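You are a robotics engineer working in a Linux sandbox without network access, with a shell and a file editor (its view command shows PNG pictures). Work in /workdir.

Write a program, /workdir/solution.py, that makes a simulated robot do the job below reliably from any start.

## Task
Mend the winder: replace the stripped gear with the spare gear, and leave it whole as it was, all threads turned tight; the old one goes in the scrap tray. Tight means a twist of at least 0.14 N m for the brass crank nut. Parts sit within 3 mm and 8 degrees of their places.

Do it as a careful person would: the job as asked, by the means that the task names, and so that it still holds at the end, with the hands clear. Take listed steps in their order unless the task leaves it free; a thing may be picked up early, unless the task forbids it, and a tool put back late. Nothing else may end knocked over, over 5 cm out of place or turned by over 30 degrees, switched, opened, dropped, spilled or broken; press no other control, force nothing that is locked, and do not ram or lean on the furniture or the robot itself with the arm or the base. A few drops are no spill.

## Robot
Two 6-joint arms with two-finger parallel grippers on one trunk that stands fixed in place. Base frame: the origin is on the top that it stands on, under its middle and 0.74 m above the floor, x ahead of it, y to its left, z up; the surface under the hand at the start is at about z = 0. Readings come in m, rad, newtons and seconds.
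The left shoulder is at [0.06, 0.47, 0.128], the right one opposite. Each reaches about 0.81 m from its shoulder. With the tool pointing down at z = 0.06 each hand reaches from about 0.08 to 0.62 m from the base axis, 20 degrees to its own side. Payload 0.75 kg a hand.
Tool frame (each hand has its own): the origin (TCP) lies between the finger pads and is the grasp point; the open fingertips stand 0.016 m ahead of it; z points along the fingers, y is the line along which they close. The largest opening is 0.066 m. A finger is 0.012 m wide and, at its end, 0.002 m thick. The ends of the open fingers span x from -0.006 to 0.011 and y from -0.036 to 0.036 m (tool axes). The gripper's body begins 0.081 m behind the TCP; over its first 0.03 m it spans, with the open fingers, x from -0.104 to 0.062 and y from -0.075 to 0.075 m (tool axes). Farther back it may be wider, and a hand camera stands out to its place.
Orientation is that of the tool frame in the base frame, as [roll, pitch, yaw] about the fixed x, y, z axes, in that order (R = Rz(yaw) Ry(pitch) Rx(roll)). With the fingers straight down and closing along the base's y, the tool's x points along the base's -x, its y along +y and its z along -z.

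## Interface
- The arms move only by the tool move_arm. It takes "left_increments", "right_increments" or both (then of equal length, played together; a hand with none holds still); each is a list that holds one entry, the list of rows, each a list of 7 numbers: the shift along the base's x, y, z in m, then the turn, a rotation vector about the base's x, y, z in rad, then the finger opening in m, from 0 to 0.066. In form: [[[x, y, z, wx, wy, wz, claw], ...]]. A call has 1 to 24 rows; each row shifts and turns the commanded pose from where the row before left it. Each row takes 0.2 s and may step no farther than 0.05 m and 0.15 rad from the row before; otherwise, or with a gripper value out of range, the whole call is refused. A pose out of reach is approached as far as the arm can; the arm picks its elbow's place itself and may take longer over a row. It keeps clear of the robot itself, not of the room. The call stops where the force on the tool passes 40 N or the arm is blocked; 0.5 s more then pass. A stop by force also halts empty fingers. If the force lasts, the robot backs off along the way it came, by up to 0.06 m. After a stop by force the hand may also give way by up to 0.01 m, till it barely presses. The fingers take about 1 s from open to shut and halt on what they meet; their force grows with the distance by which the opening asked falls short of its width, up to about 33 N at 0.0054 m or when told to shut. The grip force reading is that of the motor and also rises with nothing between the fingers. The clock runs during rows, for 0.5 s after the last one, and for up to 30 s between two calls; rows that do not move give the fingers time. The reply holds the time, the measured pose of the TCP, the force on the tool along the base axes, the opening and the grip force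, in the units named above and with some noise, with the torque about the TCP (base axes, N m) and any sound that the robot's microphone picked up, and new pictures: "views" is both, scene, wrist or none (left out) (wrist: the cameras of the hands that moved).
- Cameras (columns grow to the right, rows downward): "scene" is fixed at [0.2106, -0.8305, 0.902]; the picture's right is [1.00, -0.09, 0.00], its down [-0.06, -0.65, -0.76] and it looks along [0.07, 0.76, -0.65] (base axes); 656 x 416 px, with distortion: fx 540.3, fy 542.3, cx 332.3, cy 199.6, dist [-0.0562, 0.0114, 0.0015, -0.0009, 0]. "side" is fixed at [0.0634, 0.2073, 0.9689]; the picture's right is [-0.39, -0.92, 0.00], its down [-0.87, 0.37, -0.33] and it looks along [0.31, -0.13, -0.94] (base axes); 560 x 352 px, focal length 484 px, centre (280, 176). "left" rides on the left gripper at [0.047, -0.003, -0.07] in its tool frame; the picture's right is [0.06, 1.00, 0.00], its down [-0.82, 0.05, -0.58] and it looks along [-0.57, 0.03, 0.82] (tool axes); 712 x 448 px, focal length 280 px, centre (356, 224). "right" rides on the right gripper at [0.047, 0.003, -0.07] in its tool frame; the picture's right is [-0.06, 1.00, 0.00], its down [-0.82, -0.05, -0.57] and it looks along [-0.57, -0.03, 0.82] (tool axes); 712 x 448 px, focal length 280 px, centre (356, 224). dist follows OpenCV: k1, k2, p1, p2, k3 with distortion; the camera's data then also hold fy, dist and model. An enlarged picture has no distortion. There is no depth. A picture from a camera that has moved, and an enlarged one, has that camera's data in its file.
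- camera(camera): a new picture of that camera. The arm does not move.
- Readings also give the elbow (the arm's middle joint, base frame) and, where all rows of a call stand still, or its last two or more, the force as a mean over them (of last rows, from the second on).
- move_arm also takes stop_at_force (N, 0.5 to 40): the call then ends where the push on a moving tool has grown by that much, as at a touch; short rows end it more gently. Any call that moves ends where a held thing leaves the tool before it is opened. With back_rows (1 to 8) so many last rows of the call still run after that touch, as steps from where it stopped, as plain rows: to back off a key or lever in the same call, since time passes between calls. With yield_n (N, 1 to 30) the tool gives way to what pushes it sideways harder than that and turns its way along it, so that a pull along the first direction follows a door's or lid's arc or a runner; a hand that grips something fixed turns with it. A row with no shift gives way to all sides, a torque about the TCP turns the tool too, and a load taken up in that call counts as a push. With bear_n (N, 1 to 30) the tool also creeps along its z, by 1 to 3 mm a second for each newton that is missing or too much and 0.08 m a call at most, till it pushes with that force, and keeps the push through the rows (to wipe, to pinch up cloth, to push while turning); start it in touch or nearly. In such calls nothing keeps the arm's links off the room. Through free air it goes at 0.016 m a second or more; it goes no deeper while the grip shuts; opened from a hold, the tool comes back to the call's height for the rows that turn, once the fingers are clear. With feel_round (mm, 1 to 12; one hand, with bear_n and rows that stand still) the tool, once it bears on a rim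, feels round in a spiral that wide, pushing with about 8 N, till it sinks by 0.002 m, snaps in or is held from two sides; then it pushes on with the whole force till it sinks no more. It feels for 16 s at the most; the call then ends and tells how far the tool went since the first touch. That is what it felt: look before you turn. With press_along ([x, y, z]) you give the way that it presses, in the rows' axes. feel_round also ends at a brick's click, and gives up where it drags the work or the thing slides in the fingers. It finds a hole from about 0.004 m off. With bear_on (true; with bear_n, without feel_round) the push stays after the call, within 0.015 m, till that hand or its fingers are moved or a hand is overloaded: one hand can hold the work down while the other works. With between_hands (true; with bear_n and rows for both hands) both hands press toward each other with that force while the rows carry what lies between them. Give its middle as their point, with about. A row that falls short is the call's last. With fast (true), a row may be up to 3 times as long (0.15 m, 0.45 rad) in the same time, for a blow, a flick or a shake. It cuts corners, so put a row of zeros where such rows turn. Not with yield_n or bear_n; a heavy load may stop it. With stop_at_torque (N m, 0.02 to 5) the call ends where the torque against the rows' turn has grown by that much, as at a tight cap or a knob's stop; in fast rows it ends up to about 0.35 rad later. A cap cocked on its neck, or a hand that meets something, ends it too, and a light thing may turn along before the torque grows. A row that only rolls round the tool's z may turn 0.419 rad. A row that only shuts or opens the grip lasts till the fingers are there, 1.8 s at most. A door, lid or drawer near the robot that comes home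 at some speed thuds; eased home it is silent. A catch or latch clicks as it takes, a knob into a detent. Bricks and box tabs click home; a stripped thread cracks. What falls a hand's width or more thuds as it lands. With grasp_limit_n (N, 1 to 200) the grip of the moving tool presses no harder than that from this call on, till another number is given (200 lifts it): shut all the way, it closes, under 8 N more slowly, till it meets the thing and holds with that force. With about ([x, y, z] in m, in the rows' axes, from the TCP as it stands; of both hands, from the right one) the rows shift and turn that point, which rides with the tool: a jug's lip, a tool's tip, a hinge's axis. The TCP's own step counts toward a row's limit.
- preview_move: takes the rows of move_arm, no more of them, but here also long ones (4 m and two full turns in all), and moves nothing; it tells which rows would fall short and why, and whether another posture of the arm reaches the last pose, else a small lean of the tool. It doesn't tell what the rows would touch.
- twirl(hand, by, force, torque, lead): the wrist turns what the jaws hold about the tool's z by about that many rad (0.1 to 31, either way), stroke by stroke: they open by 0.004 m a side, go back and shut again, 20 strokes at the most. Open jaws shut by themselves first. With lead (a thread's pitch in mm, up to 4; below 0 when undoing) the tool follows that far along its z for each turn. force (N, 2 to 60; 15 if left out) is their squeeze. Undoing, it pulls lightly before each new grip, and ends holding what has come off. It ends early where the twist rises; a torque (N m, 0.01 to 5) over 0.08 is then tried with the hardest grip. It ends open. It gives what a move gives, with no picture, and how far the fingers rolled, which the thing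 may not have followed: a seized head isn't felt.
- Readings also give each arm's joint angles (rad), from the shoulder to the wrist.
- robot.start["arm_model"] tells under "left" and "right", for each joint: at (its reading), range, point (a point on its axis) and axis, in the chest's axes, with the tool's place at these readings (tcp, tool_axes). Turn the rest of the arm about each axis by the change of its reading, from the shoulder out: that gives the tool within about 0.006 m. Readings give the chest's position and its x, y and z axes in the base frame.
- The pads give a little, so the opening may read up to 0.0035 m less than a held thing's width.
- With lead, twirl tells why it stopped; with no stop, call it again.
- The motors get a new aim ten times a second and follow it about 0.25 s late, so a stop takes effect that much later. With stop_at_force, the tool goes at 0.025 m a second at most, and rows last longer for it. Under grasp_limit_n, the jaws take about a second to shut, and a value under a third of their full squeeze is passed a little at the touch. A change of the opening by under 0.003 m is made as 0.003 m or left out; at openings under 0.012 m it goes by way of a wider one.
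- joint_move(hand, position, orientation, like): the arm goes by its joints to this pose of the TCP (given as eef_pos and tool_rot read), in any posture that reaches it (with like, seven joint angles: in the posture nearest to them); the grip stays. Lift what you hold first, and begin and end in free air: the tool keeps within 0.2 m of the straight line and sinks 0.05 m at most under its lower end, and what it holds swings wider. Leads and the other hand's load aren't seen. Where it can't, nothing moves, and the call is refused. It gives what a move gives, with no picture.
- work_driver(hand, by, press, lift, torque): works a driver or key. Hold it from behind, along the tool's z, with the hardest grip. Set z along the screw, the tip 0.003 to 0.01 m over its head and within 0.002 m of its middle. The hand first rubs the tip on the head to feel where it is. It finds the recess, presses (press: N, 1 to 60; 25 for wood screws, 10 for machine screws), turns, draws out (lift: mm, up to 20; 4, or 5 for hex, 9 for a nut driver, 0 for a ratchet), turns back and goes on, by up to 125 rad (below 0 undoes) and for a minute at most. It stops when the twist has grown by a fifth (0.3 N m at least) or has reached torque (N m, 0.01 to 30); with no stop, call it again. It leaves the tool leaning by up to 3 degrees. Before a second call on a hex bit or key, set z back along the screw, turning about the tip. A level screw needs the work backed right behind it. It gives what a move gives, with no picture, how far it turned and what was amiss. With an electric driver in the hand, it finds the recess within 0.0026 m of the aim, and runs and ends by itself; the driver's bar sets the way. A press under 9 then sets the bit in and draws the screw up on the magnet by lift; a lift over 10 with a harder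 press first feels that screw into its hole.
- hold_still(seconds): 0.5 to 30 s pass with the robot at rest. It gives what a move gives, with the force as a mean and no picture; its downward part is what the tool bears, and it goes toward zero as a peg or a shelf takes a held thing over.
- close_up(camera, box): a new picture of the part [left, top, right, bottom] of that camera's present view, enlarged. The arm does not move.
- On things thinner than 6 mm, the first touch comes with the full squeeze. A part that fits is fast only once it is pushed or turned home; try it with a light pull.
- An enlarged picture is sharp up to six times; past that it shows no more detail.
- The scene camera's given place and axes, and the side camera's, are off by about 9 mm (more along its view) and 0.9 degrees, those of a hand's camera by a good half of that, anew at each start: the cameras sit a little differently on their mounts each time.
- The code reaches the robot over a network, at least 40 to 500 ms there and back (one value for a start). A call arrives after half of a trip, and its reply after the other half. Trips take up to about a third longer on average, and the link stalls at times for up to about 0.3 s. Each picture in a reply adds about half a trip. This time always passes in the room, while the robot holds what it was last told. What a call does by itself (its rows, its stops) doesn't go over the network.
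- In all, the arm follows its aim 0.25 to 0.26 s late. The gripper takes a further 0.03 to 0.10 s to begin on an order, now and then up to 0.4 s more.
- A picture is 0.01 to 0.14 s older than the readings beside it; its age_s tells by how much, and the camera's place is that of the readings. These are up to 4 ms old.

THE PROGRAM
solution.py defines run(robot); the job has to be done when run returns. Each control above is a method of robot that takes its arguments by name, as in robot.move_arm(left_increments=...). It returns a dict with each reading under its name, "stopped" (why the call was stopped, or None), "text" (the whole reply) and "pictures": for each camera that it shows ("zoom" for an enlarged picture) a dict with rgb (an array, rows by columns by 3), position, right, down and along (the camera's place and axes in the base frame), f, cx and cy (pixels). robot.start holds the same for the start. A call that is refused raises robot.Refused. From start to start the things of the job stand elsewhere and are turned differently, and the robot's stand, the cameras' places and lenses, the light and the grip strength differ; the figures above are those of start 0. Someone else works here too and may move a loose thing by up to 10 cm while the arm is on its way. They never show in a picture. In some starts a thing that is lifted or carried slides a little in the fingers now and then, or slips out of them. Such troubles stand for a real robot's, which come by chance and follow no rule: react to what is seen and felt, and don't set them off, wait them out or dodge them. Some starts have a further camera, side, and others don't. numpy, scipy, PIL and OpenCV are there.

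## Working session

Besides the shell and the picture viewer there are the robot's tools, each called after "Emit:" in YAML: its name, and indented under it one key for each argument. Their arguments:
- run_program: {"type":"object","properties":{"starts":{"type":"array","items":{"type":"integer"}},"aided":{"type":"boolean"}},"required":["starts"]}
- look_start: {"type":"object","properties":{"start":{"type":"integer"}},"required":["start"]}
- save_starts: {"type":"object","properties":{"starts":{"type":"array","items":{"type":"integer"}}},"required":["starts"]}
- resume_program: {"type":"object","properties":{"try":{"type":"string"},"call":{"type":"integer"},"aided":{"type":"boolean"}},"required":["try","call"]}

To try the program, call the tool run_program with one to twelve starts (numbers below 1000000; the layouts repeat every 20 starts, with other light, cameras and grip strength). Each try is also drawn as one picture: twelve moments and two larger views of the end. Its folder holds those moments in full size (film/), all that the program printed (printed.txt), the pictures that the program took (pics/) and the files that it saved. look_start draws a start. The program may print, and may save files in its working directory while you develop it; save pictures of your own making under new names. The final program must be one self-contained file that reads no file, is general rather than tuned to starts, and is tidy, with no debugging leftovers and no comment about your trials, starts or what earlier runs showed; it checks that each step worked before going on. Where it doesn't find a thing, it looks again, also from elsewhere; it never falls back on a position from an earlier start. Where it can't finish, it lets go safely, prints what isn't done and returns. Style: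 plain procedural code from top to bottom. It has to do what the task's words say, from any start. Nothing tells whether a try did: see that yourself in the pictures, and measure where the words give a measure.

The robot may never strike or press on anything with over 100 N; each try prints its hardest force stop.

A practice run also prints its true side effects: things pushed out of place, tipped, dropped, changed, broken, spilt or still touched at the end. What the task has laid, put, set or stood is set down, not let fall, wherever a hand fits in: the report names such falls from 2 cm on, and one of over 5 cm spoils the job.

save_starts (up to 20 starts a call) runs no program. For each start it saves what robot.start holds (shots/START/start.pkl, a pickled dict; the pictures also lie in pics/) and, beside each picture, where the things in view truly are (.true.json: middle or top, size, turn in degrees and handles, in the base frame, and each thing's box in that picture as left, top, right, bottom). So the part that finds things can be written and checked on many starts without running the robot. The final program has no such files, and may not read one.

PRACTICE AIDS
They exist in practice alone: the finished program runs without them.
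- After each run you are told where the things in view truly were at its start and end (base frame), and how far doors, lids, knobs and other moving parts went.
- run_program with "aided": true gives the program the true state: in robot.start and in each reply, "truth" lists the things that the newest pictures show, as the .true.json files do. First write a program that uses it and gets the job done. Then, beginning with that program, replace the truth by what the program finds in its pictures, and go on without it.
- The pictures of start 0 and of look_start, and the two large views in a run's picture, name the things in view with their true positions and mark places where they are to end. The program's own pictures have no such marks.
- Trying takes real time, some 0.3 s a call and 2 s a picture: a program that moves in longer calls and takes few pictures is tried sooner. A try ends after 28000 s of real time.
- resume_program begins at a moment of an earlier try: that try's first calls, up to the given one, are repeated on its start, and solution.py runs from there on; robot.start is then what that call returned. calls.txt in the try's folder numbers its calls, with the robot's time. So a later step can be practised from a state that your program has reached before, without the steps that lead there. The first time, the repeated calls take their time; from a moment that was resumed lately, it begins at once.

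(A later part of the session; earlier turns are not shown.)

```bash
cd /workdir/dev; cat p5_room.py; cat p6_handle.py
```

```text
from p4_parts import *
#---8<---

# ---------------------------------------------------------------- room on the bench
# The bench is a map of cells. What is not bare mat, the blue tray's floor or a known thing counts as an
# obstacle: a low one where it is small, and one that rises steeply where it is large. The map ends in walls.

CELL = 0.005
BENCH = np.stack(np.broadcast_arrays(np.arange(-0.1, 0.75, CELL)[:, None], np.arange(-0.8, 0.8, CELL), 0.0), -1)
TRAY_FLOOR = 0.005
LEVEL = 0.01
TALL = 0.27


def cells_of(points):
    """The row and the column of the cell under each point."""
    cells = np.rint((points[..., :2] - BENCH[0, 0, :2]) / CELL).astype(int)
    return tuple(np.moveaxis(np.clip(cells, 0, np.array(BENCH.shape[:2]) - 1), -1, 0))


def shadow(points):
    """The cells under the hull of these points."""
    hull = cv2.convexHull(np.column_stack(cells_of(points)[::-1]).astype(np.int32))
    return cv2.fillConvexPoly(np.zeros(BENCH.shape[:2], np.uint8), hull, 1) > 0


def distance_from(mask):
    return cv2.distanceTransform((~mask).astype(np.uint8), cv2.DIST_L2, 5) * CELL


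def heights_of(things):
    heights = np.zeros(BENCH.shape[:2])
    for item in things:
        for solid in item.solids:
            points = apply(item.T, rims(solid))
            heights = np.maximum(heights, shadow(points) * points[:, 2].max())
    return heights


def map_bench(shop, views):
    clear = np.zeros(BENCH.shape[:2], bool)
    for view in views:
        pixels = project(view, BENCH)
        clear |= inside(view, pixels) & ~behind_fingers(view, pixels) & is_mat(sample(view.soft, pixels))
    clear = distance_from(distance_from(~clear) > CELL) < 1.5 * CELL
    clear |= distance_from(heights_of(standing(shop)) > 0) < 2.5 * CELL
    clear = distance_from(distance_from(clear) > CELL) > CELL
    tray = heights_of([shop.tray]) > 0 if shop.tray.place else np.zeros_like(clear)
    large = distance_from(distance_from(clear | tray) > 0.075) < 0.075
    shop.obstacles = np.where(clear, 0, np.minimum(0.028 + 2 * distance_from(~large), TALL))
    shop.obstacles[tray] = np.where(distance_from(~tray) > 0.02, 0, 0.013)[tray]
    shop.obstacles[-1], shop.obstacles[:, [0, -1]] = TALL, TALL
    shop.ground = tray * TRAY_FLOOR


def standing(shop, but=()):
    """The winder and those parts that are known to stand somewhere."""
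    return [item for item in shop.items if item.place in ('winder', 'bench') and all(item is not b for b in but)]


def room_around(shop, but=(), also=(), lowest=0.0):
    """For each level and cell, how far off the nearest obstacle is; unknown things count from the lowest height on."""
    things = standing(shop, but) + list(also) + [shop.scrap] * (shop.scrap.place is not None)
    heights, room = np.maximum(shop.obstacles * (shop.obstacles > lowest), heights_of(things)), []
    for z in np.arange(0, 0.4, LEVEL):
        beside = np.minimum(distance_from(heights > z + 0.002), 1.0)
        room.append(np.minimum(beside, room[-1] + LEVEL) if room else beside)
    return np.array(room, np.float32)


def clearance(room, poses, points):
    """How far each point lies from an obstacle, in each pose."""
    world = apply_each(poses, points)
    return room[(np.clip(world[..., 2] / LEVEL + 0.25, 0, len(room) - 1).astype(int), *cells_of(world))]


def hand_points(opening):
    """Points on the fingers, the camera and the gripper's body, in the grip frame."""
    points = [[x, side * y, -h] for h in (0, 0.02, 0.04, 0.06, 0.08) for x in (-0.002 - 0.36 * h, 0.008 + 0.2 * h)
              for y in {opening / 2, opening / 2 + 0.45 * h} for side in (-1, 1)]
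    points += [[x, y, -0.078] for x in (0.035, 0.06) for y in (-0.02, 0, 0.02)]
    points += [[x, y, -0.097] for x in np.linspace(-0.104, 0.062, 8) for y in np.linspace(-0.075, 0.075, 7)]
    points += [[x, y, z] for x in (-0.104, 0.062) for y in (-0.075, 0, 0.075) for z in (-0.14, -0.18)]
    return np.array(points)


def collisions(room, poses, opening):
    """For each grip pose, whether the fingertips would touch something, plus whether the rest of the hand would."""
    points = hand_points(opening)
    touching, tips = clearance(room, poses, points) < 0.003, points[:, 2] > -0.03
    return np.sum([touching[:, tips].any(1), touching[:, ~tips].any(1)], 0)


def headroom(poses, points):
    """How far the points stay over the mat in each grip pose, those far up the hand keeping a margin."""
    return (apply_each(poses, points)[..., 2] + 0.1 * np.minimum(points[:, 2], 0)).min(1)


def wrist_bend(arm, poses):
    """The angle between the forearm and the fingers in each grip pose."""
    out = unit(poses[:, :3, 3] - WRIST * poses[:, :3, 2] - arm.points[1])
    stretch = np.minimum(span(arm, poses) / (2 * LINK), 1)[:, None]
    forearm = stretch * out - np.sqrt(1 - stretch ** 2) * unit(UP - out[:, 2:] * out)
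    return np.arccos(np.clip(np.sum(forearm * poses[:, :3, 2], 1), -1, 1))


def awkwardness(arm, room, poses, opening, sweep=0.0):
    """How badly each grip pose suits the arm, for nearness to obstacles and to the ends of its reach.

    The wrist of a leaning hand keeps off tall surroundings, which may be walls."""
    crowding = np.exp(-clearance(room, poses, hand_points(opening)) / 0.012)
    off_walls = room[int(TALL / LEVEL) - 1][cells_of(poses[:, :3, 3] - WRIST * poses[:, :3, 2])]
    radius = np.linalg.norm(poses[:, :2, 3] - arm.points[1][:2], axis=1)
    turned, stretch = np.abs(twist(arm, poses)) + sweep, span(arm, poses)
    excess = [20 * (turned - 2.7), 50 * (stretch - 0.565), 400 * (stretch - LONGEST), 30 * (0.22 - radius),
              20 * (np.abs(wrist_bend(arm, poses) - 1.35) - 0.65), 600 * (1 + poses[:, 2, 2]) * (0.16 - off_walls),
              3000 * (0.001 - headroom(poses, hand_points(opening)))]
    return 3 * crowding.max(1) + 0.3 * crowding.sum(1) + 0.05 * turned + np.maximum(excess, 0).sum(0)


def easiest(arm, room, poses, opening, sweep=0.0):
    return int(np.argmin(awkwardness(arm, room, np.array(poses), opening, sweep)))


def reaches(arm, point):
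    return span(arm, fingers_down(point, 0.0)) < LONGEST - 0.008


def free_spot(shop, arm, item, hold, taker=None, lie=np.eye(4)):
    """A pose in which to set the part down: on the blue tray or out of the way, or within the taker's reach.

    A part that is to lie on its side will next be taken from the opposite side."""
    room = room_around(shop, [item], [spot for name, spot in shop.reserved.items() if name != item.name and not taker])
    points = BENCH[::3, ::3].reshape(-1, 3)
    points = points + UP * shop.ground[cells_of(points)][:, None]
    points = points[(np.linalg.norm(points - arm.points[1], axis=1) < 0.6) & (room[0][cells_of(points)] > 0.02)]
    poses = np.tile([upright(yaw=yaw) for yaw in ROUND], (len(points), 1, 1))
    poses[:, :3, 3] = np.repeat(points, len(ROUND), axis=0)
    grips = poses @ lie @ inv(hold)
    margin = clearance(room, poses, apply(lie, part_points(item)) * [1, 1, 0]).min(1)
    if not np.any(margin > 0.012):
        raise Failed(f'there is no room to set the {item.name} down')
    cost = awkwardness(arm, room, grips, item.opening) + 50 * (margin <= 0.012)
    cost += 2 * np.exp(-margin / (0.015 + 0.03 * tilt_of(lie)))
    if tilt_of(lie) > 1:
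        opposite = pose(turn(np.pi * UP) @ (lie @ inv(hold))[:3, :3], apply(lie, item.stems[0].point))
        cost += awkwardness(arm, room, poses @ opposite, item.opening)
    if taker:
        cost += 60 * np.maximum(span(taker, grips) - 0.555, 0) + 2 * span(taker, grips) + span(arm, grips)
    else:
        cost += 8 * np.maximum(span(arm, grips) - 0.46, 0) - (poses[:, 2, 3] > 0)
        cost += 2 * np.linalg.norm(poses[:, :2, 3] - shop.base.T[:2, 3], axis=1)
    return poses[np.argmin(cost)] @ lie


def reserve(shop, arm, item, taker=None):
    spot = thing(item.name, item.solids)
    spot.T = free_spot(shop, arm, item, inv(fingers_down(item.grasp, item.headings[0])), taker)
    shop.reserved[item.name] = spot


def other_arm(shop, arm):
    return shop.arms[shop.arms[0] is arm]


def travel(shop, arm, goal, **options):
    """Up, across and down to the goal, no higher than it takes to clear what is on the bench."""
    here, room, points = grip_pose(arm), room_around(shop), hand_points(arm.claw if arm.held is None else arm.opening)
    if arm.held is not None:
        points = np.vstack([points, apply(arm.hold, part_points(arm.held))])
    line = line_of_poses(arm, here, goal, 0.01)
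    for height in np.arange(max(here[2, 3], goal[2, 3]), 0.4, 0.01):
        line[:, 2, 3] = height
        if clearance(room, line, points).min() > 0.017 and headroom(line, points).min() > 0.008:
            break
    if height > here[2, 3] + 0.004:
        move(arm, raised(here, height - here[2, 3]), 0.02, dwell=0, relax=False, learn=False)
    if height > goal[2, 3] + 0.004:
        move(arm, line[-1], 0.035)
    return move(arm, goal, 0.035 if height <= goal[2, 3] + 0.004 else 0.02, **options)
from p5_room import *
#---8<---

# ---------------------------------------------------------------- finding a part however it lies

FREE = np.array([0.01] * 3 + [0.3] * 3)


def unlike(colours, others):
    """How far colours lie apart, light and shade counting little."""
    r, g, b = np.moveaxis(np.log((colours + 25.0) / (others + 25.0)), -1, 0)
    return np.sqrt((r - g) ** 2 + (b - g) ** 2 + 0.018 * (r + g + b) ** 2)


def evidence(view, item, others, pixels):
    """How much better each solid's colour suits each pixel than its surroundings' does, and how deep one sees there."""
    width = min(int(2.5 * bounds(item)[1] * view.f / view.T[2, 3]), 120)
    seen, around = sample(view.soft, pixels), sample(cv2.medianBlur(view.rgb, 2 * width + 1), pixels)
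    shown, depth = cast(view, others, pixels)
    unknown = np.where(depth < 9, 0.8, 0.4) * ~is_mat(seen)
    plain = np.minimum(np.minimum(unlike(seen, around), unlike(seen, palette_of(others)[shown])), unknown)
    own = unlike(seen, palette_of([item])[:-1, None])
    clear = (depth + 0.025) * (inside(view, pixels) & ~behind_fingers(view, pixels))
    return np.maximum((plain - own) / (plain + own + 0.05), -0.3), clear


def likely_places(views, item, others, points, chances):
    """Those of a grid of points where the views agree best that something has the part's colours."""
    total, count, size = 0, 2, bounds(item)[1]
    for view in views:
        rows, columns = np.mgrid[:view.rgb.shape[0]:2, :view.rgb.shape[1]:2]
        votes, clear = evidence(view, item, others, np.column_stack([columns.ravel(), rows.ravel()]))
        votes, pixels = np.maximum(votes[0], 0.4 * votes.max(0)), project(view, points)
        i = np.ravel_multi_index(np.rint(pixels.T[::-1] / 2).astype(int), rows.shape, 'clip').T
        shown = inside(view, pixels) & (apply(inv(view.T), points)[..., 2] < clear[i])
        total, count = total + shown * votes[i], count + shown
    score, places = chances * gaussian_filter(np.maximum(total / count, 0), min(size / 0.015, 3), mode='constant'), []
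    for _ in range(3):
        places.append(points.reshape(-1, 3)[np.argmax(score)])
        note('  place', (places[-1] * 1e3).round(), score.max().round(3))  #DEV
        score[np.linalg.norm(points[..., :2] - places[-1][:2], axis=-1) < 1.5 * size] = 0
    return places


def aloft(points, floor):
    """How far the lowest of the points lies over a map of heights."""
    return np.min(points[:, 2] - floor[cells_of(points)])


def patches_round(views, item, others, place):
    """For each view, a grid of pixels round the place, with the evidence for the part there."""
    patches = []
    for view in views:
        half = view.f * (bounds(item)[1] + 0.015) / norm(place - view.T[:3, 3])
        pixels = project(view, place) + half * (np.mgrid[:30, :30].reshape(2, -1).T / 14.5 - 1)
        patches.append((view, pixels, *evidence(view, item, others, pixels)))
    return patches


def colour_score(item, patches):
    """How many pixels of its own colours the part covers, less those of other colours."""
    score = 0
    for view, pixels, votes, clear in patches:
        shown, depth = cast(view, [item], pixels)
        score += votes[shown % len(votes), np.arange(len(shown))] @ (depth < np.minimum(clear, 9))
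    return score


def likely_poses(item, patches, place, floor):
    """Poses near the place in which the part's colours suit the patches best, and the best one's score."""
    def tried(T):
        item.T = T @ upright(*-middle)
        return Record(T=T, score=colour_score(item, patches) + 1e4 * min(aloft(apply(item.T, points), floor), 0))

    (middle, size), points, chance = bounds(item), part_points(item), np.random.default_rng(0)
    trials = [tried(pose(rot, place + chance.normal(size=3) * size / 6)) for rot in Rotation.random(800, 0).as_matrix()]
    for count, stride in ((50, 1.0), (20, 0.8), (12, 0.5), (8, 0.25)):
        trials = sorted(trials, key=lambda trial: -trial.score)[:count]
        for i in list(range(count)) * 40:
            step = chance.normal(size=6) * stride * np.repeat([size / 6, 0.3], 3) * (chance.random(6) < 0.6)
            trials[i] = max(trials[i], tried(moved(trials[i].T, step)), key=lambda trial: trial.score)
    note('  poses', [(round(t.score), mm(t.T)) for t in sorted(trials, key=lambda trial: -trial.score)[:3]])  #DEV
    return [trial.T @ upright(*-middle) for trial in trials], max(trial.score for trial in trials)


def best_fit(views, item, others, poses, slack, within, doubt=lambda: 0):
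    """Fit the part from each of these poses and keep the best fit; gives its share of edges, less the doubt."""
    fits = []
    for item.T in poses:
        share = fit_shape(views, [item], others, slack, within)
        fits.append((share - doubt(), item.T))
    note('  fits', [(round(float(s), 2), mm(T)) for s, T in sorted(fits, key=lambda fit: -fit[0])[:3]])  #DEV
    share, item.T = max(fits, key=lambda fit: fit[0])
    return share


def fit_any_way(views, item, others, poses, doubt):
    """Fit the part from these poses, and the best one again flipped and turned about its stem."""
    pivot, knob, within = part_points(item).mean(0), item.stems[0].point, max(0.005, bounds(item)[1] / 7)
    flips = [pose(rot, pivot - rot @ pivot) for rot in turn(np.pi * np.eye(4, 3))]
    spins = [upright(*knob, yaw) @ upright(*-knob) for yaw in ROUND[1:]]
    best_fit(views, item, others, [T @ flip for T in poses for flip in flips[::3]], FREE, within, doubt)
    return best_fit(views, item, others, [item.T @ change for change in flips + spins], FREE, 0.005, doubt)


def fit_at(shop, item, views, place, guesses):
    """Fit the part to close views of the place; a pose is in doubt where it is sunk, aloft or wrong in colour."""
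    def doubt():
        points = apply(item.T, part_points(item))
        return (np.interp(aloft(points, floor), [-0.006, -0.0015], [0.5, 0])
                + np.interp(aloft(points, tops), [0.0015, 0.004], [0, 0.15])
                + max(min(score, 60) - colour_score(item, patches), 0) / 300)
< truncated lines 293-440 >
...rs, slack, within)
    note('sight', lead.name, round(share, 2), views[0].exact, mm(lead.T), 'd', mm(gap(lead.T, was)))  #DEV
    if share < SEEN:
        shift_group(group, was)
        shop.lost = lead
        raise Mishap(f'the {lead.name} is not where it was')


def sight_winder(shop, arm, view, slack):
    """Measure where the winder stands, and then its cover and its base each by itself, as the cover has play."""
    sight(shop, arm, on_winder(shop), [view], slack)
    for item in (shop.cover, shop.base) if shop.cover.place == 'winder' else ():
        fit_shape([view], [item], in_the_way(shop, arm, [item]), NEAR, 0.003)
    note('    apart', mm(shop.base.T), mm(inv(shop.base.T) @ shop.cover.T), mm(inv(shop.base.T) @ shop.large.T))  #DEV


def sight_part(shop, arm, item):
    views = look_closely(arm, item)
    if item.place == 'winder':
        sight_winder(shop, arm, views[0], RESTING)
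    on_thread = item is shop.nut and item.place == 'winder'
    sight(shop, arm, [item], views, LOOSE * [1, 1, 1, 0.01, 0.01, 0.01] if on_thread else None)


# ---------------------------------------------------------------- taking and putting

def seat_of(shop, item):
    """The part's pose on the winder; the cone and the crank take the turn of their square shanks."""
    carrier = {'cone': shop.pinion, 'crank': shop.large}.get(item.name, shop.base)
    return upright(*(shop.base.T @ item.seat)[:3, 3], yaw_of(carrier.T))


def grasp_of(item, heading, ahead=0.0015):
    """The grip pose in the part's frame, the part lying this far from the last joint's axis toward the pads' middle."""
    return fingers_down(item.grasp + apply(upright(yaw=heading), [ahead, 0, 0]), heading)


def stem_grasps(item, stem):
    """Grasps across a stem, with their costs and widths; the hand should point from the part's top and bite deep."""
    leans = np.outer(np.arange(stem.leans[0], stem.leans[1] + 0.01, 0.07), [1, -1]).ravel()
    bites = np.array([-0.002, 0.001, 0.004])
    hands = np.array([fingers_down(np.zeros(3), 0.0, lean) @ upright(-PADS_MIDDLE, 0, bite)
                      for lean in leans for bite in bites])
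    grasps = np.vstack([upright(*stem.point, heading) @ hands for heading in stem.headings])
    costs = np.tile(np.subtract.outer(6 * np.abs(leans), 400 * bites).ravel(), len(stem.headings))
    _, aslant, rising, _ = (item.T @ grasps)[:, 2].T
    usable = (rising < -0.66) & (np.abs(aslant) < 0.7)
    return grasps[usable], (5 + costs + 30 * np.abs(aslant))[usable], np.full(usable.sum(), stem.width)


def best_grasp(shop, arm, item):
    """The grasp that suits the part where it lies and, if it fits in one turn only, on its seat.

    A part that has toppled or is hemmed in is taken by a stem, and a grasp that has failed is shunned."""
    grasps = np.array([grasp_of(item, heading) for heading in item.headings])
    room, widths = room_around(shop, [item]), np.full(len(grasps), item.width)
    costs = awkwardness(arm, room, seat_of(shop, item) @ grasps, item.opening) * (item.symmetry > np.pi)
    costs += HOPELESS * (tilt_of(item.T) > TOPPLED) - costs.min()
    if item.place == 'bench':
        choices = [(grasps, costs, widths)] + [stem_grasps(item, stem) for stem in item.stems]
        grasps, costs, widths = map(np.concatenate, zip(*choices))
        costs += 10 * collisions(room_around(shop, [item], lowest=0.03), item.T @ grasps, item.opening)
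        for failed in item.failed:
            apart = (item.T @ grasps - failed)[:, :3] / [0.6, 0.6, 0.6, 0.01]
            costs += 6 * np.exp(-np.sum(apart ** 2, (1, 2)))
    costs += awkwardness(arm, room, item.T @ grasps, item.opening)
    best = np.argmin(costs)
    return Record(T=grasps[best], cost=costs[best], width=widths[best])


def taker_of(shop, arm, item):
    """The hand to pick the part up: this one, unless the other one gets at it much better."""
    point = apply(item.T, item.grasp)
    able = [hand for hand in shop.arms if reaches(hand, point)] or [nearest_arm(shop.arms, point)]
    return min(able, key=lambda hand: best_grasp(shop, hand, item).cost + 8 * (hand is not arm))


def approach(shop, arm, item, grasp):
    """Bring the open fingers round the part, measuring on the way where it is."""
    def short_by(distance):
        return item.T @ grasp @ upright(z=-distance)

    withdraw(shop, other_arm(shop, arm))
    arm.claw = item.opening
    for _ in range(3):
        travel(shop, arm, short_by(HOVER))
        sight_part(shop, arm, item)
        if norm(gap(short_by(HOVER), grip_pose(arm))[:2]) < 0.012:
            break
    move(arm, short_by(HOVER - 0.012), 0.01, dwell=0, relax=False, learn=False)
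    move(arm, short_by(0.001), 0.008)
    settle(arm, short_by(0))


def cover_is_lifted(shop, arm):
    """Whether the cover has come up with a part that should have slid off its shank."""
    cover, was = shop.cover, shop.cover.T
    share = fit_shape([look(arm)], [cover], in_the_way(shop, arm, [cover]), LOOSE, 0.008)
    change, cover.T = gap(cover.T, was), was
    note('cover lifted?', round(share, 2), mm(change))  #DEV
    return share < 0.35 or change[2] > 0.004 or norm(change[3:5]) > 0.06


def pick_up(shop, arm, item, width):
    """Take the part that lies between the open fingers, and lift it straight off what it sits on."""
    set_fingers(arm, 0.0)
    note('width', item.name, round(arm.opening * 1e3, 1))  #DEV
    if abs(arm.opening - width) > min(0.003, 0.7 * width):
        raise Mishap(f'the fingers have missed the {item.name}')
    views, stood = look_closely(arm, item), item.T
    share = fit_resting(views, [item], standing(shop, [item]), 0.004)
    note('in fingers', item.name, round(share, 2), mm(gap(item.T, stood)))  #DEV
    if share < UNSEEN:
        item.T, shop.lost = stood, item
        raise Mishap(f'what the fingers hold is not the {item.name}')
    stood = item.T if share > SEEN else stood
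    mounted, start = item.place == 'winder', grip_pose(arm)
    arm.held, arm.hold, arm.width, item.place = item, inv(views[0].T @ arm.grip) @ stood, arm.opening, 'hand'
    note('hold', item.name, mm(arm.hold))  #DEV
    move(arm, raised(start, 0.02 + mounted * item.entries[0]), 0.005)
    note('lifted', item.name, mm(gap(grip_pose(arm), start)), round(arm.opening * 1e3, 1))  #DEV
    if mounted and shop.cover.place == 'winder' and cover_is_lifted(shop, arm):
        move(arm, start, 0.004, learn=False)
        dip(arm)
        let_go(arm, 'winder', stood)
        raise Mishap(f'the {item.name} has stuck')


def check_hold(shop, arm):
    """Look at the part in the hand, and follow it if it has slid or swung between the pads."""
    item = arm.held
    views = look_closely(arm, item)
    grip, was = views[0].T @ arm.grip, item.T.copy()
    spread = np.kron(np.eye(2), grip[:3, :3]) * SLIDING
    spread[:3, 3:] = np.cross(spread[3:, 3:].T, was[:3, 3] - grip[:3, 3]).T
    unmoved = fit_shape(views, [item], standing(shop), FIXED)
    swings = (0, -0.25, 0.25, -0.5, 0.5, -0.8, 0.8)
    slides = [(0, 0)] if unmoved > SURE else itertools.product((0, 0.004, 0.008), swings)
    poses = [grip @ pose(turn([0, swung, 0]), UP * slid) @ arm.hold for slid, swung in slides]
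    share = best_fit(views, item, standing(shop), poses, spread @ spread.T, 0.006)
    note('check_hold', item.name, round(unmoved, 2), round(share, 2), views[0].exact, mm(gap(inv(grip) @ item.T, arm.hold)))  #DEV
    if share > max(SEEN, unmoved + 0.1):
        arm.hold = inv(grip) @ item.T
    item.T = grip @ arm.hold
    if norm(gap(item.T, was)[3:]) > ASKEW:
        raise Mishap(f'the {item.name} has swung in the fingers')
    return views


def height_over(arm, goal):
    return (grip_pose(arm) @ arm.hold)[2, 3] - goal[2, 3]


def press_down(arm, angle=0.022):
    for _ in range(5):
        if not dip(arm, angle):
            return


def let_go(arm, place, spot):
    item, arm.held = arm.held, None
    item.T, item.place = spot, place
    set_fingers(arm, item.opening)
    move(arm, grip_pose(arm) @ upright(z=-HOVER), 0.008)


def set_down(shop, arm, spot):
    """Lower the held part to the spot till it stands, and let go."""
    item = arm.held
    travel(shop, arm, raised(spot, 0.02) @ inv(arm.hold))
    check_hold(shop, arm)
    move(arm, over(arm, spot @ inv(arm.hold), 0.004), 0.005)
    note('set_down', item.name, mm(spot), round(height_over(arm, spot) * 1e3, 1))  #DEV
    press_down(arm)
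    note(' stands', round(height_over(arm, spot) * 1e3, 1))  #DEV
    stands = grip_pose(arm) @ arm.hold
    let_go(arm, 'bench', stands if tilt_of(spot) > ASKEW else upright(*stands[:2, 3], spot[2, 3], yaw_of(stands)))


def best_lie(arm):
    """The held part's pose on the mat: as nearly upright as the hand can lean for it, or else squarely on its side."""
    lies = np.array([fingers_down(np.zeros(3), 0.0, lean) @ arm.hold for lean in np.arange(-1.0, 1.001, 0.005)])
    lies[:, 2, 3] -= apply_each(lies, part_points(arm.held))[..., 2].min(1)
    lacking = np.maximum(0.001 - headroom(lies @ inv(arm.hold), hand_points(arm.held.opening)), 0)
    tilts = np.arccos(np.clip(lies[:, 2, 2], -1, 1))
    lie = lies[np.argmin(np.where(tilts < 0.9, tilts, 1 + np.abs(tilts - np.pi / 2)) + 500 * lacking)]
    return lie if tilt_of(lie) > ASKEW else np.eye(4)


def park(shop, arm, item):
    spot = free_spot(shop, arm, item, arm.hold, lie=best_lie(arm))
    set_down(shop, arm, spot)
    shop.reserved.pop(item.name, None)
    shop.lost = item if tilt_of(spot) > ASKEW else None


def pass_on(shop, arm, item):
    set_down(shop, arm, free_spot(shop, arm, item, arm.hold, other_arm(shop, arm)))


def easiest_turn(shop, arm, spot):
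    """Of the turns in which the held part fits the spot, the one that suits the arm best."""
    spots = [spot @ upright(yaw=yaw) for yaw in np.arange(0, 6.2, arm.held.symmetry)]
    return spots[easiest(arm, room_around(shop), [T @ inv(arm.hold) for T in spots], arm.held.opening)]


def put_in_scrap(shop, arm, item):
    withdraw(shop, other_arm(shop, arm))
    spot = easiest_turn(shop, arm, raised(shop.scrap.T, 0.004))
    travel(shop, arm, raised(spot, 0.07) @ inv(arm.hold))
    sight(shop, arm, [shop.scrap], [look(arm)], RESTING, 0.012)
    set_down(shop, arm, pose(spot[:3, :3], shop.scrap.T[:3, 3] + 0.004 * UP))
    sight_part(shop, arm, item)
    if norm(gap(item.T, shop.scrap.T)[:2]) > 0.025:
        raise Mishap('the stripped gear is not in the scrap tray')


def lower_onto(arm, seat, wiggle):
    """Lower the held part over each pin or shank in turn and press it down; tells whether nothing was in its way."""
    for height in arm.held.entries:
        start = over(arm, raised(seat, height) @ inv(arm.hold), 0.003)
        move(arm, raised(start, 0.001), 0.006)
        settle(arm, start, 0.0005, 0.008)
        note(' entry', mm(inv(seat) @ grip_pose(arm) @ arm.hold))  #DEV
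        going = True
        while height_over(arm, seat) > max(height - 0.004, 0.0018):
            if not going:
                note(' blocked', mm(inv(seat) @ grip_pose(arm) @ arm.hold))  #DEV
                return False
            going = dip(arm) or dip(arm, wiggle=wiggle)
        note(' in', mm(inv(seat) @ grip_pose(arm) @ arm.hold))  #DEV
    if height_over(arm, seat) > 0.004:
        move(arm, over(arm, seat @ inv(arm.hold), 0.002), 0.003, learn=False)
        note(' down', mm(inv(seat) @ grip_pose(arm) @ arm.hold))  #DEV
    press_down(arm, 0.028)
    note(' pressed', mm(inv(seat) @ grip_pose(arm) @ arm.hold))  #DEV
    return True


def fit_on(shop, arm, item):
    """Put the held part on its seat, trying a little to each side where it does not go on."""
    withdraw(shop, other_arm(shop, arm))
    turned = inv(seat_of(shop, item)) @ easiest_turn(shop, arm, seat_of(shop, item))
    above = upright(z=item.entries[0] + 0.02)
    lookout = upright(0.11, 0, 0.09) if item is shop.cover else above
    for x, y, yaw in ((0, 0, 0), (0, 0, 0), (1, 0, 1), (-1, 0, -1), (0, 1, 2), (0, -1, -2), (0, 0, 3)):
        travel(shop, arm, seat_of(shop, item) @ turned @ lookout @ inv(arm.hold))
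        sight_winder(shop, arm, check_hold(shop, arm)[0], NEAR)
        seat = seat_of(shop, item) @ turned @ upright(0.001 * x, 0.001 * y, 0, 0.25 * yaw * (item is shop.cone))
        if lookout is not above:
            travel(shop, arm, seat @ above @ inv(arm.hold))
            check_hold(shop, arm)
        if lower_onto(arm, seat, 0.015 if item is shop.cover else 0.12):
            check_hold(shop, arm)
            note('seated?', item.name, mm(inv(seat) @ item.T))  #DEV
            if item.T[2, 3] - seat[2, 3] < 0.003:
                break
        move(arm, seat @ above @ inv(arm.hold), 0.004)
    else:
        park(shop, arm, item)
        raise Mishap(f'the {item.name} does not go on')
    let_go(arm, 'winder', upright(*item.T[:2, 3], seat[2, 3], yaw_of(item.T)))
    sight_part(shop, arm, item)
    miss = gap(item.T, seat_of(shop, item))
    note('after', item.name, mm(miss))  #DEV
    if norm(miss[:3]) > 0.0028 or tilt_of(item.T) > 0.07:
        raise Mishap(f'the {item.name} is not on its seat')


def back_off(shop, arm):
    """Open a hand that holds nothing, and take it up out of the way."""
    item = arm.held
    if has_dropped(arm):
        item.T, item.place, arm.held, shop.lost = grip_pose(arm) @ arm.hold, None, None, item
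    if grip_pose(arm)[2, 3] < 0.16:
        if arm.held is None and arm.claw == 0:
            set_fingers(arm, arm.opening + 0.012)
        move(arm, raised(grip_pose(arm), HOVER), 0.008)


def recover(shop):
    for arm in shop.arms:
        back_off(shop, arm)
    if shop.lost is not None:
        look_for(shop, shop.lost)
        shop.lost = None


def persist(shop, step, *args):
    """Do a step, and after a mishap do it anew."""
    for attempt in range(12):
        try:
            if attempt:
                recover(shop)
            return step(shop, *args)
        except Mishap as mishap:
            print(f'{mishap}; trying again')
            note('MISHAP', mishap)  #DEV
    raise Failed('it has gone wrong too often')


def carry(shop, arm, item, put):
    """Fetch the part and put it away with this hand; the other hand passes it over where it lies out of reach."""
    if arm.held is None:
        helper = other_arm(shop, arm)
        if helper.held is item or taker_of(shop, arm, item) is helper:
            persist(shop, carry, helper, item, pass_on)
        grasp = best_grasp(shop, arm, item)
        note('grasp', arm.name, item.name, round(grasp.cost, 1), mm(grasp.T), mm(item.T @ grasp.T))  #DEV
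        if grasp.cost > HOPELESS:
            raise Failed(f'the {item.name} cannot be taken as it lies')
        item.failed.append(item.T @ grasp.T)
        approach(shop, arm, item, grasp.T)
        pick_up(shop, arm, item, grasp.width)
        item.failed.clear()
    if tilt_of(arm.hold) < np.pi - ASKEW or norm(apply(arm.hold, item.grasp)) > 0.02:
        park(shop, arm, item)
        raise Mishap(f'the {item.name} lay askew in the fingers')
    put(shop, arm, item)
```

```bash
cd /workdir/dev; sed -n 108,265p p6_handle.py
```

```text
    def doubt():
        points = apply(item.T, part_points(item))
        return (np.interp(aloft(points, floor), [-0.006, -0.0015], [0.5, 0])
                + np.interp(aloft(points, tops), [0.0015, 0.004], [0, 0.15])
                + max(min(score, 60) - colour_score(item, patches), 0) / 300)

    others = standing(shop, [item])
    tops = np.maximum(shop.ground, heights_of(others))
    floor = np.maximum(shop.ground, cv2.erode(tops, np.ones((7, 7))))
    patches = patches_round(views[::2], item, others + [shop.scrap], place)
    (poses, score), level = likely_poses(item, patches, place, floor), floor[cells_of(place)]
    if level > TRAY_FLOOR:
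        poses += [upright(*place[:2], level, yaw) @ upright(-item.stems[0].point[0]) for yaw in ROUND[::2]]
    return fit_any_way(views, item, others, guesses + poses, doubt)


# ---------------------------------------------------------------- finding things

HOVER = 0.045
PADS_MIDDLE = 0.003
UNSEEN = 0.3
SEEN = 0.45
SURE = 0.62
ASKEW = 0.12
TOPPLED = 0.5
HOPELESS = 200
NEAR = np.array([0.001, 0.001, 1e-5, 1e-5, 1e-5, 0.005])
LOOSE = np.array([0.01, 0.01, 0.004, 0.03, 0.03, 0.3])
FIXED = np.full(6, 1e-6)
SLIDING = np.array([0.004, 0.0005, 0.004, 0.02, 0.12, 0.03])


def on_winder(shop):
    return [item for item in shop.items if item.place == 'winder']


def in_the_way(shop, arm, but):
    """The things that may hide these from the hand's camera."""
    return standing(shop, but) + [item for item in [arm.held] if item is not None and all(item is not b for b in but)]


def look_closely(arm, item):
    view, (middle, size) = look(arm), bounds(item)
    return [view] if size > 0.067 else [view, enlarge(arm, view, apply(item.T, middle), size + 0.008)]


def side_of(arm):
    return np.sign(arm.points[1][1])


def nearest_arm(arms, point):
    return min(arms, key=lambda arm: span(arm, fingers_down(point, 0.0)))


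def withdraw(shop, arm):
    """Take the hand up and out to its own side."""
    rest = fingers_down([0.25, 0.45 * side_of(arm), 0.25], 0.0)
    if norm(gap(rest, grip_pose(arm))[:3]) > 0.03:
        travel(shop, arm, rest)


def survey(shop, turned=0.0):
    """Views of the whole bench from above, each empty hand taking its own side."""
    views = []
    for arm in [arm for arm in shop.arms if arm.held is None]:
        withdraw(shop, other_arm(shop, arm))
        side, arm.claw = side_of(arm), WIDE
        for x, y, heading in ((0.3, 0.42, 0.0), (0.42, 0.2, 0.0), (0.3, 0.1, -0.8), (0.18, 0.14, -0.8)):
            travel(shop, arm, fingers_down([x, y * side, 0.25], (heading + turned) * side))
            views.append(look(arm))
    return views


def look_around(shop, point, size=None):
    """Views of the point from three sides, by the nearest empty hand; with a size, an enlarged one follows each."""
    arm = nearest_arm([arm for arm in shop.arms if arm.held is None], point)
    withdraw(shop, other_arm(shop, arm))
    arm.claw, views = WIDE, []
    for heading in bearing(arm, upright(*point)) + np.array([-1.2, 0, 1.2]):
        outward = (apply(upright(*point, heading), [-0.07, 0, 0]) - arm.points[1]) * [1, 1, 0]
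        place = arm.points[1] + np.clip(norm(outward), 0.24, 0.5) * unit(outward)
        travel(shop, arm, fingers_down([*place[:2], 0.2], heading))
        views.append(look(arm))
        views += [enlarge(arm, views[-1], point, size)] if size else []
    return views


def levels_of(item):
    """The heights at which a thing can stand: on the mat, in a tray, on the winder or on its seat."""
    return {0.0, 0.005, 0.016, 0.026, 0.036, item.seat[2, 3]} if hasattr(item, 'seat') else {0.0}


def fit_resting(views, group, others, within=0.006):
    """Fit the group to the views; it is taken to stand upright on a known level unless that is plainly wrong."""
    lead = group[0]
    share = fit_shape(views, group, others, LOOSE, within)
    level = min(levels_of(lead), key=lambda z: abs(z - lead.T[2, 3]))
    note('  free', lead.name, round(share, 2), mm(lead.T))  #DEV
    if abs(level - lead.T[2, 3]) < 0.003 and tilt_of(lead.T) < 0.07:
        shift_group(group, upright(*lead.T[:2, 3], level, yaw_of(lead.T)))
        share = fit_shape(views, group, others, RESTING, 0.002)
    return share


def find_part(shop, item, views, near, radius):
    """Look closely at the likeliest places for a part, which may lie in any pose; tells whether it was found."""
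    others, (middle, size), was, seat = standing(shop, [item]), bounds(item), item.T, seat_of(shop, item)
    on_shank = [raised(seat, height) for height in np.linspace(0, item.entries[0], 3)]
    guesses = [(best_fit(views, item, others, on_shank, FREE, 0.006), item.T)]
    item.T = upright(0, 0, TRAY_FLOOR / 2, yaw_of(was))
    guesses.append((find_shape(views, [item], others, near, radius), item.T))
    note('  upright', [(round(s, 2), mm(T)) for s, T in guesses])  #DEV
    places = [apply(T, middle) for share, T in sorted(guesses, key=lambda guess: -guess[0]) if share > SEEN]
    points = BENCH[:, :, None] + np.outer(np.arange(0.004, 0.11, CELL), UP)
    chances = 1 / (1 + (shop.obstacles / 0.03) ** 2) / (1 + np.sum((BENCH - near)[..., :2] ** 2, -1) / radius ** 2)
    for place in places + likely_places(views, item, others + [shop.scrap], points, chances[..., None]):
        close = look_around(shop, place, size + 0.02)
        if fit_at(shop, item, close, place, [T for _, T in guesses] + on_shank + [was]) > SURE:
            if item is shop.cone and tilt_of(item.T) < ASKEW:
                item.T = item.T @ upright(yaw=yaw_of(was) - yaw_of(item.T))
            fit_resting(close, [item], others, 0.002)
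            off = gap(item.T, seat)
            mounted = norm(off[:2]) < 0.008 and off[2] < item.entries[0] + 0.002 and tilt_of(item.T) < ASKEW
            item.place = 'winder' if mounted else 'bench'
            return True
    return False


def look_for(shop, lead):
    """Find a thing that is not where it was: near that place first, then all over the bench."""
    group, was = on_winder(shop) if lead is shop.base else [lead], lead.T.copy()
    near = apply(was, bounds(lead)[0])
    views = look_around(shop, near)
    for attempt, radius in enumerate((0.14, 0.3, 0.5)):
        views += survey(shop, 0.5 * attempt - 0.5) if attempt else []
        note('look_for', lead.name, attempt, mm(was))  #DEV
        if hasattr(lead, 'seat'):
            found = find_part(shop, lead, views, near, radius)
        else:
            found = find_shape(views, group, standing(shop, group), near, radius) > SEEN
        if found:
            return
        shift_group(group, was)
    raise Failed(f'the {lead.name} cannot be found')


def sight(shop, arm, group, views, slack=None, within=0.006):
    """Measure where the group stands; where it is not seen there, it has to be looked for."""
    lead, was, others = group[0], group[0].T.copy(), in_the_way(shop, arm, group)
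    if slack is None:
        share = fit_resting(views, group, others, within)
    else:
        share = fit_shape(views, group, others, slack, within)
    note('sight', lead.name, round(share, 2), views[0].exact, mm(lead.T), 'd', mm(gap(lead.T, was)))  #DEV
    if share < SEEN:
        shift_group(group, was)
        shop.lost = lead
        raise Mishap(f'the {lead.name} is not where it was')
```

```bash
cd /workdir/dev; cat p7_job.py; sed -n 130,243p p3_model.py
```

```text
from p6_handle import *
#---8<---

# ---------------------------------------------------------------- the nut
# The crank's knob leaves the fingers a quarter of a turn, so the nut is turned in strokes. Where it turns hard,
# the strokes are short and the nut lies in the middle of the pads, so that it cannot roll out of them.

SWEEP = 0.81
SHORT = 0.45
THREAD = 0.0078
STROKE = 0.00125 * SWEEP / np.pi
TIGHT = 0.18


def nut_heading(shop, arm, way):
    """The hand's heading, in the nut's frame, at which a stroke begins; way is 1 to undo and -1 to tighten."""
    nut = shop.nut
    nut.T = upright(*nut.T[:3, 3], yaw_of(shop.crank.T))
    poses = [nut.T @ grasp_of(nut, heading) for heading in (0.0, np.pi)]
    return np.pi * easiest(arm, room_around(shop, [nut]), poses, nut.opening, SWEEP) - way * SWEEP


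def nut_height(shop):
    """How far the nut stands over the crank."""
    return shop.nut.T[2, 3] - shop.nut.seat[2, 3] + THREAD


def stroke(arm, nut, angle, **options):
    """Shut, turn, open and turn back; tells whether the twist ended the turn."""
    start = arm.command
    send(arm, [start], [0.0])
    if abs(arm.opening - nut.width) > 0.003:
        raise Mishap('the fingers have missed the nut')
    reply = send(arm, [start @ upright(yaw=-angle)], **options)
    note('  stroke', round(angle, 2), reply[arm.name + '_moment'][2], round(arm.opening * 1e3, 1), round(arm.q[5], 3), bool(reply['stopped']))  #DEV
    send(arm, [start @ upright(yaw=yaw_of(inv(start) @ arm.command)), start], [nut.opening] * 2)
    return bool(reply['stopped'])


def undo_nut(shop, arm):
    nut, heading = shop.nut, nut_heading(shop, arm, 1)
    approach(shop, arm, nut, grasp_of(nut, heading, PADS_MIDDLE))
    sight_part(shop, arm, nut)
    first = nut_height(shop)
    for _ in range(14):
        if nut_height(shop) < first + 0.0007:
            settle(arm, nut.T @ grasp_of(nut, heading, PADS_MIDDLE))
            for _ in range(2):
                stroke(arm, nut, SHORT)
            sight_part(shop, arm, nut)
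            settle(arm, nut.T @ grasp_of(nut, heading))
        needed = max(2, int((THREAD - nut_height(shop)) / STROKE) + 3)
        for _ in range(min(needed, 5)):
            stroke(arm, nut, 2 * SWEEP)
        sight_part(shop, arm, nut)
        note('nut height', round(nut_height(shop) * 1e3, 2))  #DEV
        settle(arm, nut.T @ grasp_of(nut, heading))
        if needed <= 5 and nut_height(shop) > THREAD - 0.0015:
            return
    raise Failed('the nut does not come undone')


def tighten_nut(shop, arm):
    nut, heading = shop.nut, nut_heading(shop, arm, -1)
    approach(shop, arm, nut, grasp_of(nut, heading))
    for _ in range(14):
        seated = any(stroke(arm, nut, -2 * SWEEP, stop_at_torque=0.1) for _ in range(5))
        sight_part(shop, arm, nut)
        note('nut height', round(nut_height(shop) * 1e3, 2))  #DEV
        if seated and nut_height(shop) < 0.0015:
            settle(arm, nut.T @ grasp_of(nut, heading, PADS_MIDDLE))
            if sum(stroke(arm, nut, -SHORT, stop_at_torque=TIGHT) for _ in range(3)) >= 2:
                return
        settle(arm, nut.T @ grasp_of(nut, heading))
    raise Failed('the nut does not come tight')


# ---------------------------------------------------------------- the job

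def make_shop(robot):
    shop, mat = make_things(), Record(phase=None)
    shop.arms = [make_arm(robot, name, mat) for name in ('left', 'right')]
    shop.items = [shop.base, shop.large, shop.pinion, shop.old, shop.spare, shop.cover, shop.cone, shop.crank, shop.nut]
    for item in shop.items[1:]:
        item.T = item.seat.copy()
    shop.nut.T, shop.spare.T = raised(shop.nut.seat, -THREAD), upright(z=TRAY_FLOOR)
    shop.reserved, shop.lost = {}, None
    shop.obstacles, shop.ground = np.zeros((2,) + BENCH.shape[:2])
    shop.views = calibrate_hands(shop.arms)
    return shop


def take_stock(shop):
    """Find the winder, the spare gear and the trays, and map the room on the bench."""
    for arm in sorted(shop.arms, key=lambda arm: -side_of(arm) * grip_pose(arm)[1, 3]):
        withdraw(shop, arm)
    winder = [item for item in shop.items if item is not shop.spare]
    for turned in (0.0, 0.5, -0.5):
        shop.views += survey(shop, turned)
        if min([find_fingers(arm, [view for view in shop.views if view.grip is arm.grip]) for arm in shop.arms]) < 0.6:
            raise Mishap('the fingers cannot be made out in the pictures')
        for group in (winder, [shop.scrap], [shop.spare], [shop.tray]):
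            if group[0].place is None:
                share = find_shape(shop.views, group, standing(shop), (0.3, 0.0), 0.5)
                note('found', group[0].name, round(share, 2), mm(group[0].T))  #DEV
                for item in group if share > SEEN else []:
                    item.place = 'winder' if group is winder else 'bench'
        missing = [item.name for item in (shop.base, shop.scrap, shop.spare) if item.place is None]
        if not missing:
            return map_bench(shop, shop.views)
    raise Failed(f'the {missing[0]} cannot be found')


def plan_room(shop, arm):
    """Keep room free for passing the gears between the hands, and for the large parts."""
    if not all(reaches(arm, item.T[:3, 3]) for item in (shop.spare, shop.scrap)):
        reserve(shop, arm, shop.spare, other_arm(shop, arm))
    reserve(shop, arm, shop.cover)
    reserve(shop, arm, shop.cone)


def measure_shank(shop, arm, gear):
    """Look from beside the gear's square shank how it is turned."""
    top = apply(gear.T, [0, 0, 0.05])
    heading = bearing(arm, gear.T)
    travel(shop, arm, fingers_down(top + apply(upright(yaw=heading), [0.01, 0, 0.035]), heading))
    view = look(arm)
    sight_winder(shop, arm, view, RESTING)
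    views, was, fits = [view, enlarge(arm, view, top, 0.025)], gear.T.copy(), []
    for yaw in (0, -0.5, 0.5):
        gear.T = was @ upright(yaw=yaw)
        share = fit_shape(views, [gear], standing(shop, [gear]), np.array([0.001] * 2 + [1e-5] * 3 + [0.3]), 0.003)
        fits.append((share, yaw_of(gear.T) - yaw_of(was)))
    note('shank', gear.name, [(round(s, 2), round(np.degrees(y), 1)) for s, y in fits])  #DEV
    share, yaw = max(fits)
    gear.T = was @ upright(yaw=wrap(yaw, np.pi / 2)) if share > SURE else was


def remove_nut(shop, arm):
    if shop.nut.place == 'winder':
        undo_nut(shop, arm)
        pick_up(shop, arm, shop.nut, shop.nut.width)
    carry(shop, arm, shop.nut, park)


def scrap_gear(shop, arm):
    carry(shop, arm if reaches(arm, shop.scrap.T[:3, 3]) else other_arm(shop, arm), shop.old, put_in_scrap)


def mount(shop, arm, item):
    if arm.held is None and item.place == 'bench' and (item is shop.cone or item is shop.crank):
        measure_shank(shop, arm, shop.pinion if item is shop.cone else shop.large)
    carry(shop, arm, item, fit_on)


def steps_of(shop):
    arm, covering = nearest_arm(shop.arms, shop.base.T[:3, 3]), (shop.crank, shop.cone, shop.cover)
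    return ([('take the nut off', remove_nut, arm)]
            + [(f'take the {item.name} off', carry, arm, item, park) for item in covering]
            + [('put the stripped gear in the scrap tray', scrap_gear, arm)]
            + [(f'fit the {item.name}', mount, arm, item) for item in (shop.spare, *covering[::-1], shop.nut)]
            + [('tighten the nut', tighten_nut, arm)])


def clear_hand(shop, arm):
    back_off(shop, arm)
    if arm.held is not None:
        park(shop, arm, arm.held)
    withdraw(shop, arm)


def run(robot):
    shop, steps = make_shop(robot), [('mend the winder',)]
    try:
        persist(shop, take_stock)
        steps = steps_of(shop)
        plan_room(shop, nearest_arm(shop.arms, shop.base.T[:3, 3]))
        while steps:
            checkpoint(shop, steps[0][0])  #DEV
            persist(shop, *steps[0][1:])
            steps.pop(0)
        print('The winder is mended, and the stripped gear is in the scrap tray.')
    except (Failed, robot.Refused) as trouble:
        print(f'Stopping, because {trouble}. Not done: {", ".join(step[0] for step in steps)}.')
        note('FAILED', trouble, traceback.format_exc()[-900:])  #DEV
    shop.lost = None
    for arm in shop.arms:
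        try:
            persist(shop, clear_hand, arm)
        except (Failed, robot.Refused) as trouble:
            print(f'The {arm.name} hand is not clear, because {trouble}.')
            number += 1
    rows = np.vstack(rows)
    pixels, normals = edge_normals(view, rows[:, :3], rows[:, 3:6])
    depth = apply(inv(view.T), rows[:, :3])[:, 2]
    keep = inside(view, pixels, 2) & (depth > 0.02) & ~behind_fingers(view, pixels)
    rows, pixels, normals, depth = rows[keep], pixels[keep], normals[keep], depth[keep]
    owner, palette = rows[:, 6].astype(int), palette_of(things)
    shown, depths = cast(view, things, np.vstack([pixels + k * normals for k in (0.3, -0.3, 2, -2)]))
    shown, depths = shown.reshape(4, -1), depths.reshape(4, -1)
    keep = ((shown[0] == owner) != (shown[1] == owner)) & (depths[:2].min(0) > depth - 0.004)
    keep &= np.all(palette[shown[:2]] == palette[shown[2:]], axis=(0, 2))
    change = palette[shown[0]] - palette[shown[1]]
    change -= 0.55 * change.mean(1, keepdims=True)
    shiny = np.array([solid.edges == 'any' for solid in solids])[owner]
    keep &= (np.linalg.norm(change, axis=1) > 30) | shiny
    back = inv(group[0].T)
    return Record(points=apply(back, rows[keep, :3]), tangents=rows[keep, 3:6] @ back[:3, :3].T, owner=owner[keep],
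                  change=unit(change[keep]), shiny=shiny[keep], rough=np.array([s.rough for s in solids])[owner[keep]])


def match_edges(view, edges, T, reach):
    """Each edge point's place and normal, how far along that the picture's edge lies, and how sure that is."""
    points = apply(T, edges.points)
    pixels, normals = edge_normals(view, points, edges.tangents @ T[:3, :3].T)
    limit = reach + edges.rough * view.f / apply(inv(view.T), points)[:, 2]
    span = int(limit.max())
    slope = slopes(view, pixels, normals, span)
    as_expected = np.einsum('nkc,nc->nk', slope, edges.change)
    response = np.where(edges.shiny[:, None], 0.6 * np.linalg.norm(slope, axis=2), as_expected)
    away = np.abs(np.linspace(-span, span, response.shape[1])) / limit[:, None]
    offset, strength = peak(response * np.exp(-0.35 * away ** 2 * (reach > 3)) * (away < 1.01), span)
    return points, normals, offset, np.clip((strength - 2) / 6, 0, 1)


RESTING = np.array([0.02, 0.02, 1e-5, 1e-5, 1e-5, 0.5])


def fit_shape(views, group, others=(), slack=RESTING, within=0.006, prior=None):
    """Move the group till its edges lie on those in the views; gives the share of its edges that were found.

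    slack is how far it may lie from the prior pose, in shifts and turns, or the covariance of these."""
    lead = group[0]
    prior = lead.T.copy() if prior is None else prior
    firm = np.linalg.inv(slack) if np.ndim(slack) == 2 else np.diag(1 / np.asarray(slack) ** 2)
    for stage, part in enumerate((1, 1, 0.7, 0.5, 0.3, 0.2, 0.1, 0.05, 0.05)):
        if stage % 2 == 0:
            expected = [expected_edges(view, group, others) for view in views]
        info, pull, found = firm.copy(), firm @ gap(prior, lead.T), [np.zeros(8)]
        for view, edges in zip(views, expected):
            if len(edges.points):
                scale = view.f / norm(view.T[:3, 3] - apply(lead.T, edges.points.mean(0)))
                reach = int(np.clip(part * within * scale, 3, 30))
                points, normals, offset, sure = match_edges(view, edges, lead.T, reach)
                sharp = max(0.35 * reach, 1.5e-4 * scale) + 2 * edges.rough * scale
                weight = sure / (1 + (offset / sharp) ** 2) ** 2 / (4 * sharp ** 2)
                J = edge_rows(view, points, normals, lead.T[:3, 3])
                info, pull = info + J.T @ (J * weight[:, None]), pull + J.T @ (weight * offset)
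                found.append(sure * (np.abs(offset) < max(1.3, 5e-4 * scale) + edges.rough * scale))
        shift_group(group, moved(lead.T, np.linalg.solve(info, pull)))
    return float(np.mean(np.concatenate(found)))


def search(views, group, middle, radius, count=4):
    """The likeliest poses, with their scores, within radius of middle and at the group's present height."""
    lead = group[0]
    turns = [0.0] if all(solid.round for solid in lead.solids) else np.arange(36) * np.pi / 18
    size = max(norm(footprint(solid, 0.01)[0, :2]) for solid in lead.solids)
    cell = float(np.clip(size / 14, 0.0015, 0.006))
    sky = Record(T=pose(np.diag([1.0, -1, -1]), lead.T[:3, 3] + 5 * UP), f=20 / (2.5 * cell),
                 centre=np.array([500, 500]), rgb=np.zeros((1000, 1000, 0)), grip=None)
    edges = expected_edges(sky, group, [])
    points = apply(lead.T, edges.points) - [*lead.T[:2, 3], 0]
    normals = np.cross(edges.tangents @ lead.T[:3, :3].T, UP) * 1.3 * cell
    usable = np.flatnonzero(edges.change.any(1) & (np.linalg.norm(normals, axis=1) > cell))
    n, pad = int(radius / cell), int(np.abs(points[:, :2]).max() * 1.5 / cell) + 4
    steps = np.arange(-n - pad, n + pad + 1) * cell
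    ground = np.stack(np.meshgrid(middle[0] + steps, middle[1] + steps, [0.0], indexing='ij'), -1)[:, :, 0]
    total, seen = np.zeros((2, len(turns), 2 * n + 1, 2 * n + 1), np.float32)
    for view in views:
        layers = {}
        for i in usable:
            key = (round(points[i, 2], 3), *edges.change[i].round(1))
            if key not in layers:
                pixels = project(view, ground + UP * key[0]).astype(np.float32)
                tinted = view.soft @ np.float32(key[1:]) / 30
                layer = cv2.remap(tinted, pixels[..., 0], pixels[..., 1], cv2.INTER_LINEAR)
                layers[key] = np.where(inside(view, pixels) & ~behind_fingers(view, pixels), layer, np.float32('nan'))
            probes = np.einsum('kab,sb->ksa', turn(np.outer(turns, UP)), points[i] + np.outer([1, -1], normals[i]))
            for k, pair in enumerate(np.rint(probes[..., :2] / cell).astype(int) + pad):
                a, b = (layers[key][u:u + 2 * n + 1, v:v + 2 * n + 1] for u, v in pair)
                step = a - b
                seen[k] += step == step
                total[k] += np.fmax(np.minimum(step, 1), -1) + (step != step)
    score, places = total / (seen + 0.7 * len(usable)), []
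    for _ in range(count):
        k, u, v = np.unravel_index(np.argmax(score), score.shape)
        T = pose(turn(UP * turns[k]) @ lead.T[:3, :3], ground[u + pad, v + pad] + UP * lead.T[2, 3])
        places.append((float(score[k, u, v]), T))
        near = np.abs(wrap(np.asarray(turns) - turns[k])) < 0.6
        score[near, max(u - 5, 0):u + 6, max(v - 5, 0):v + 6] = -1
    return places, 2 * cell


def find_shape(views, group, others, middle, radius):
    """Put the group where it fits the views best; gives the share of its edges that were found."""
    places, within = search(views, group, middle, radius)
    fits = []
    for score, T in places:
        shift_group(group, T)
        share = fit_shape(views, group, others, RESTING, within + 0.002)
        fits.append((share * score, share, group[0].T))
    _, share, T = max(fits, key=lambda fit: fit[0])
    shift_group(group, T)
    return share
```

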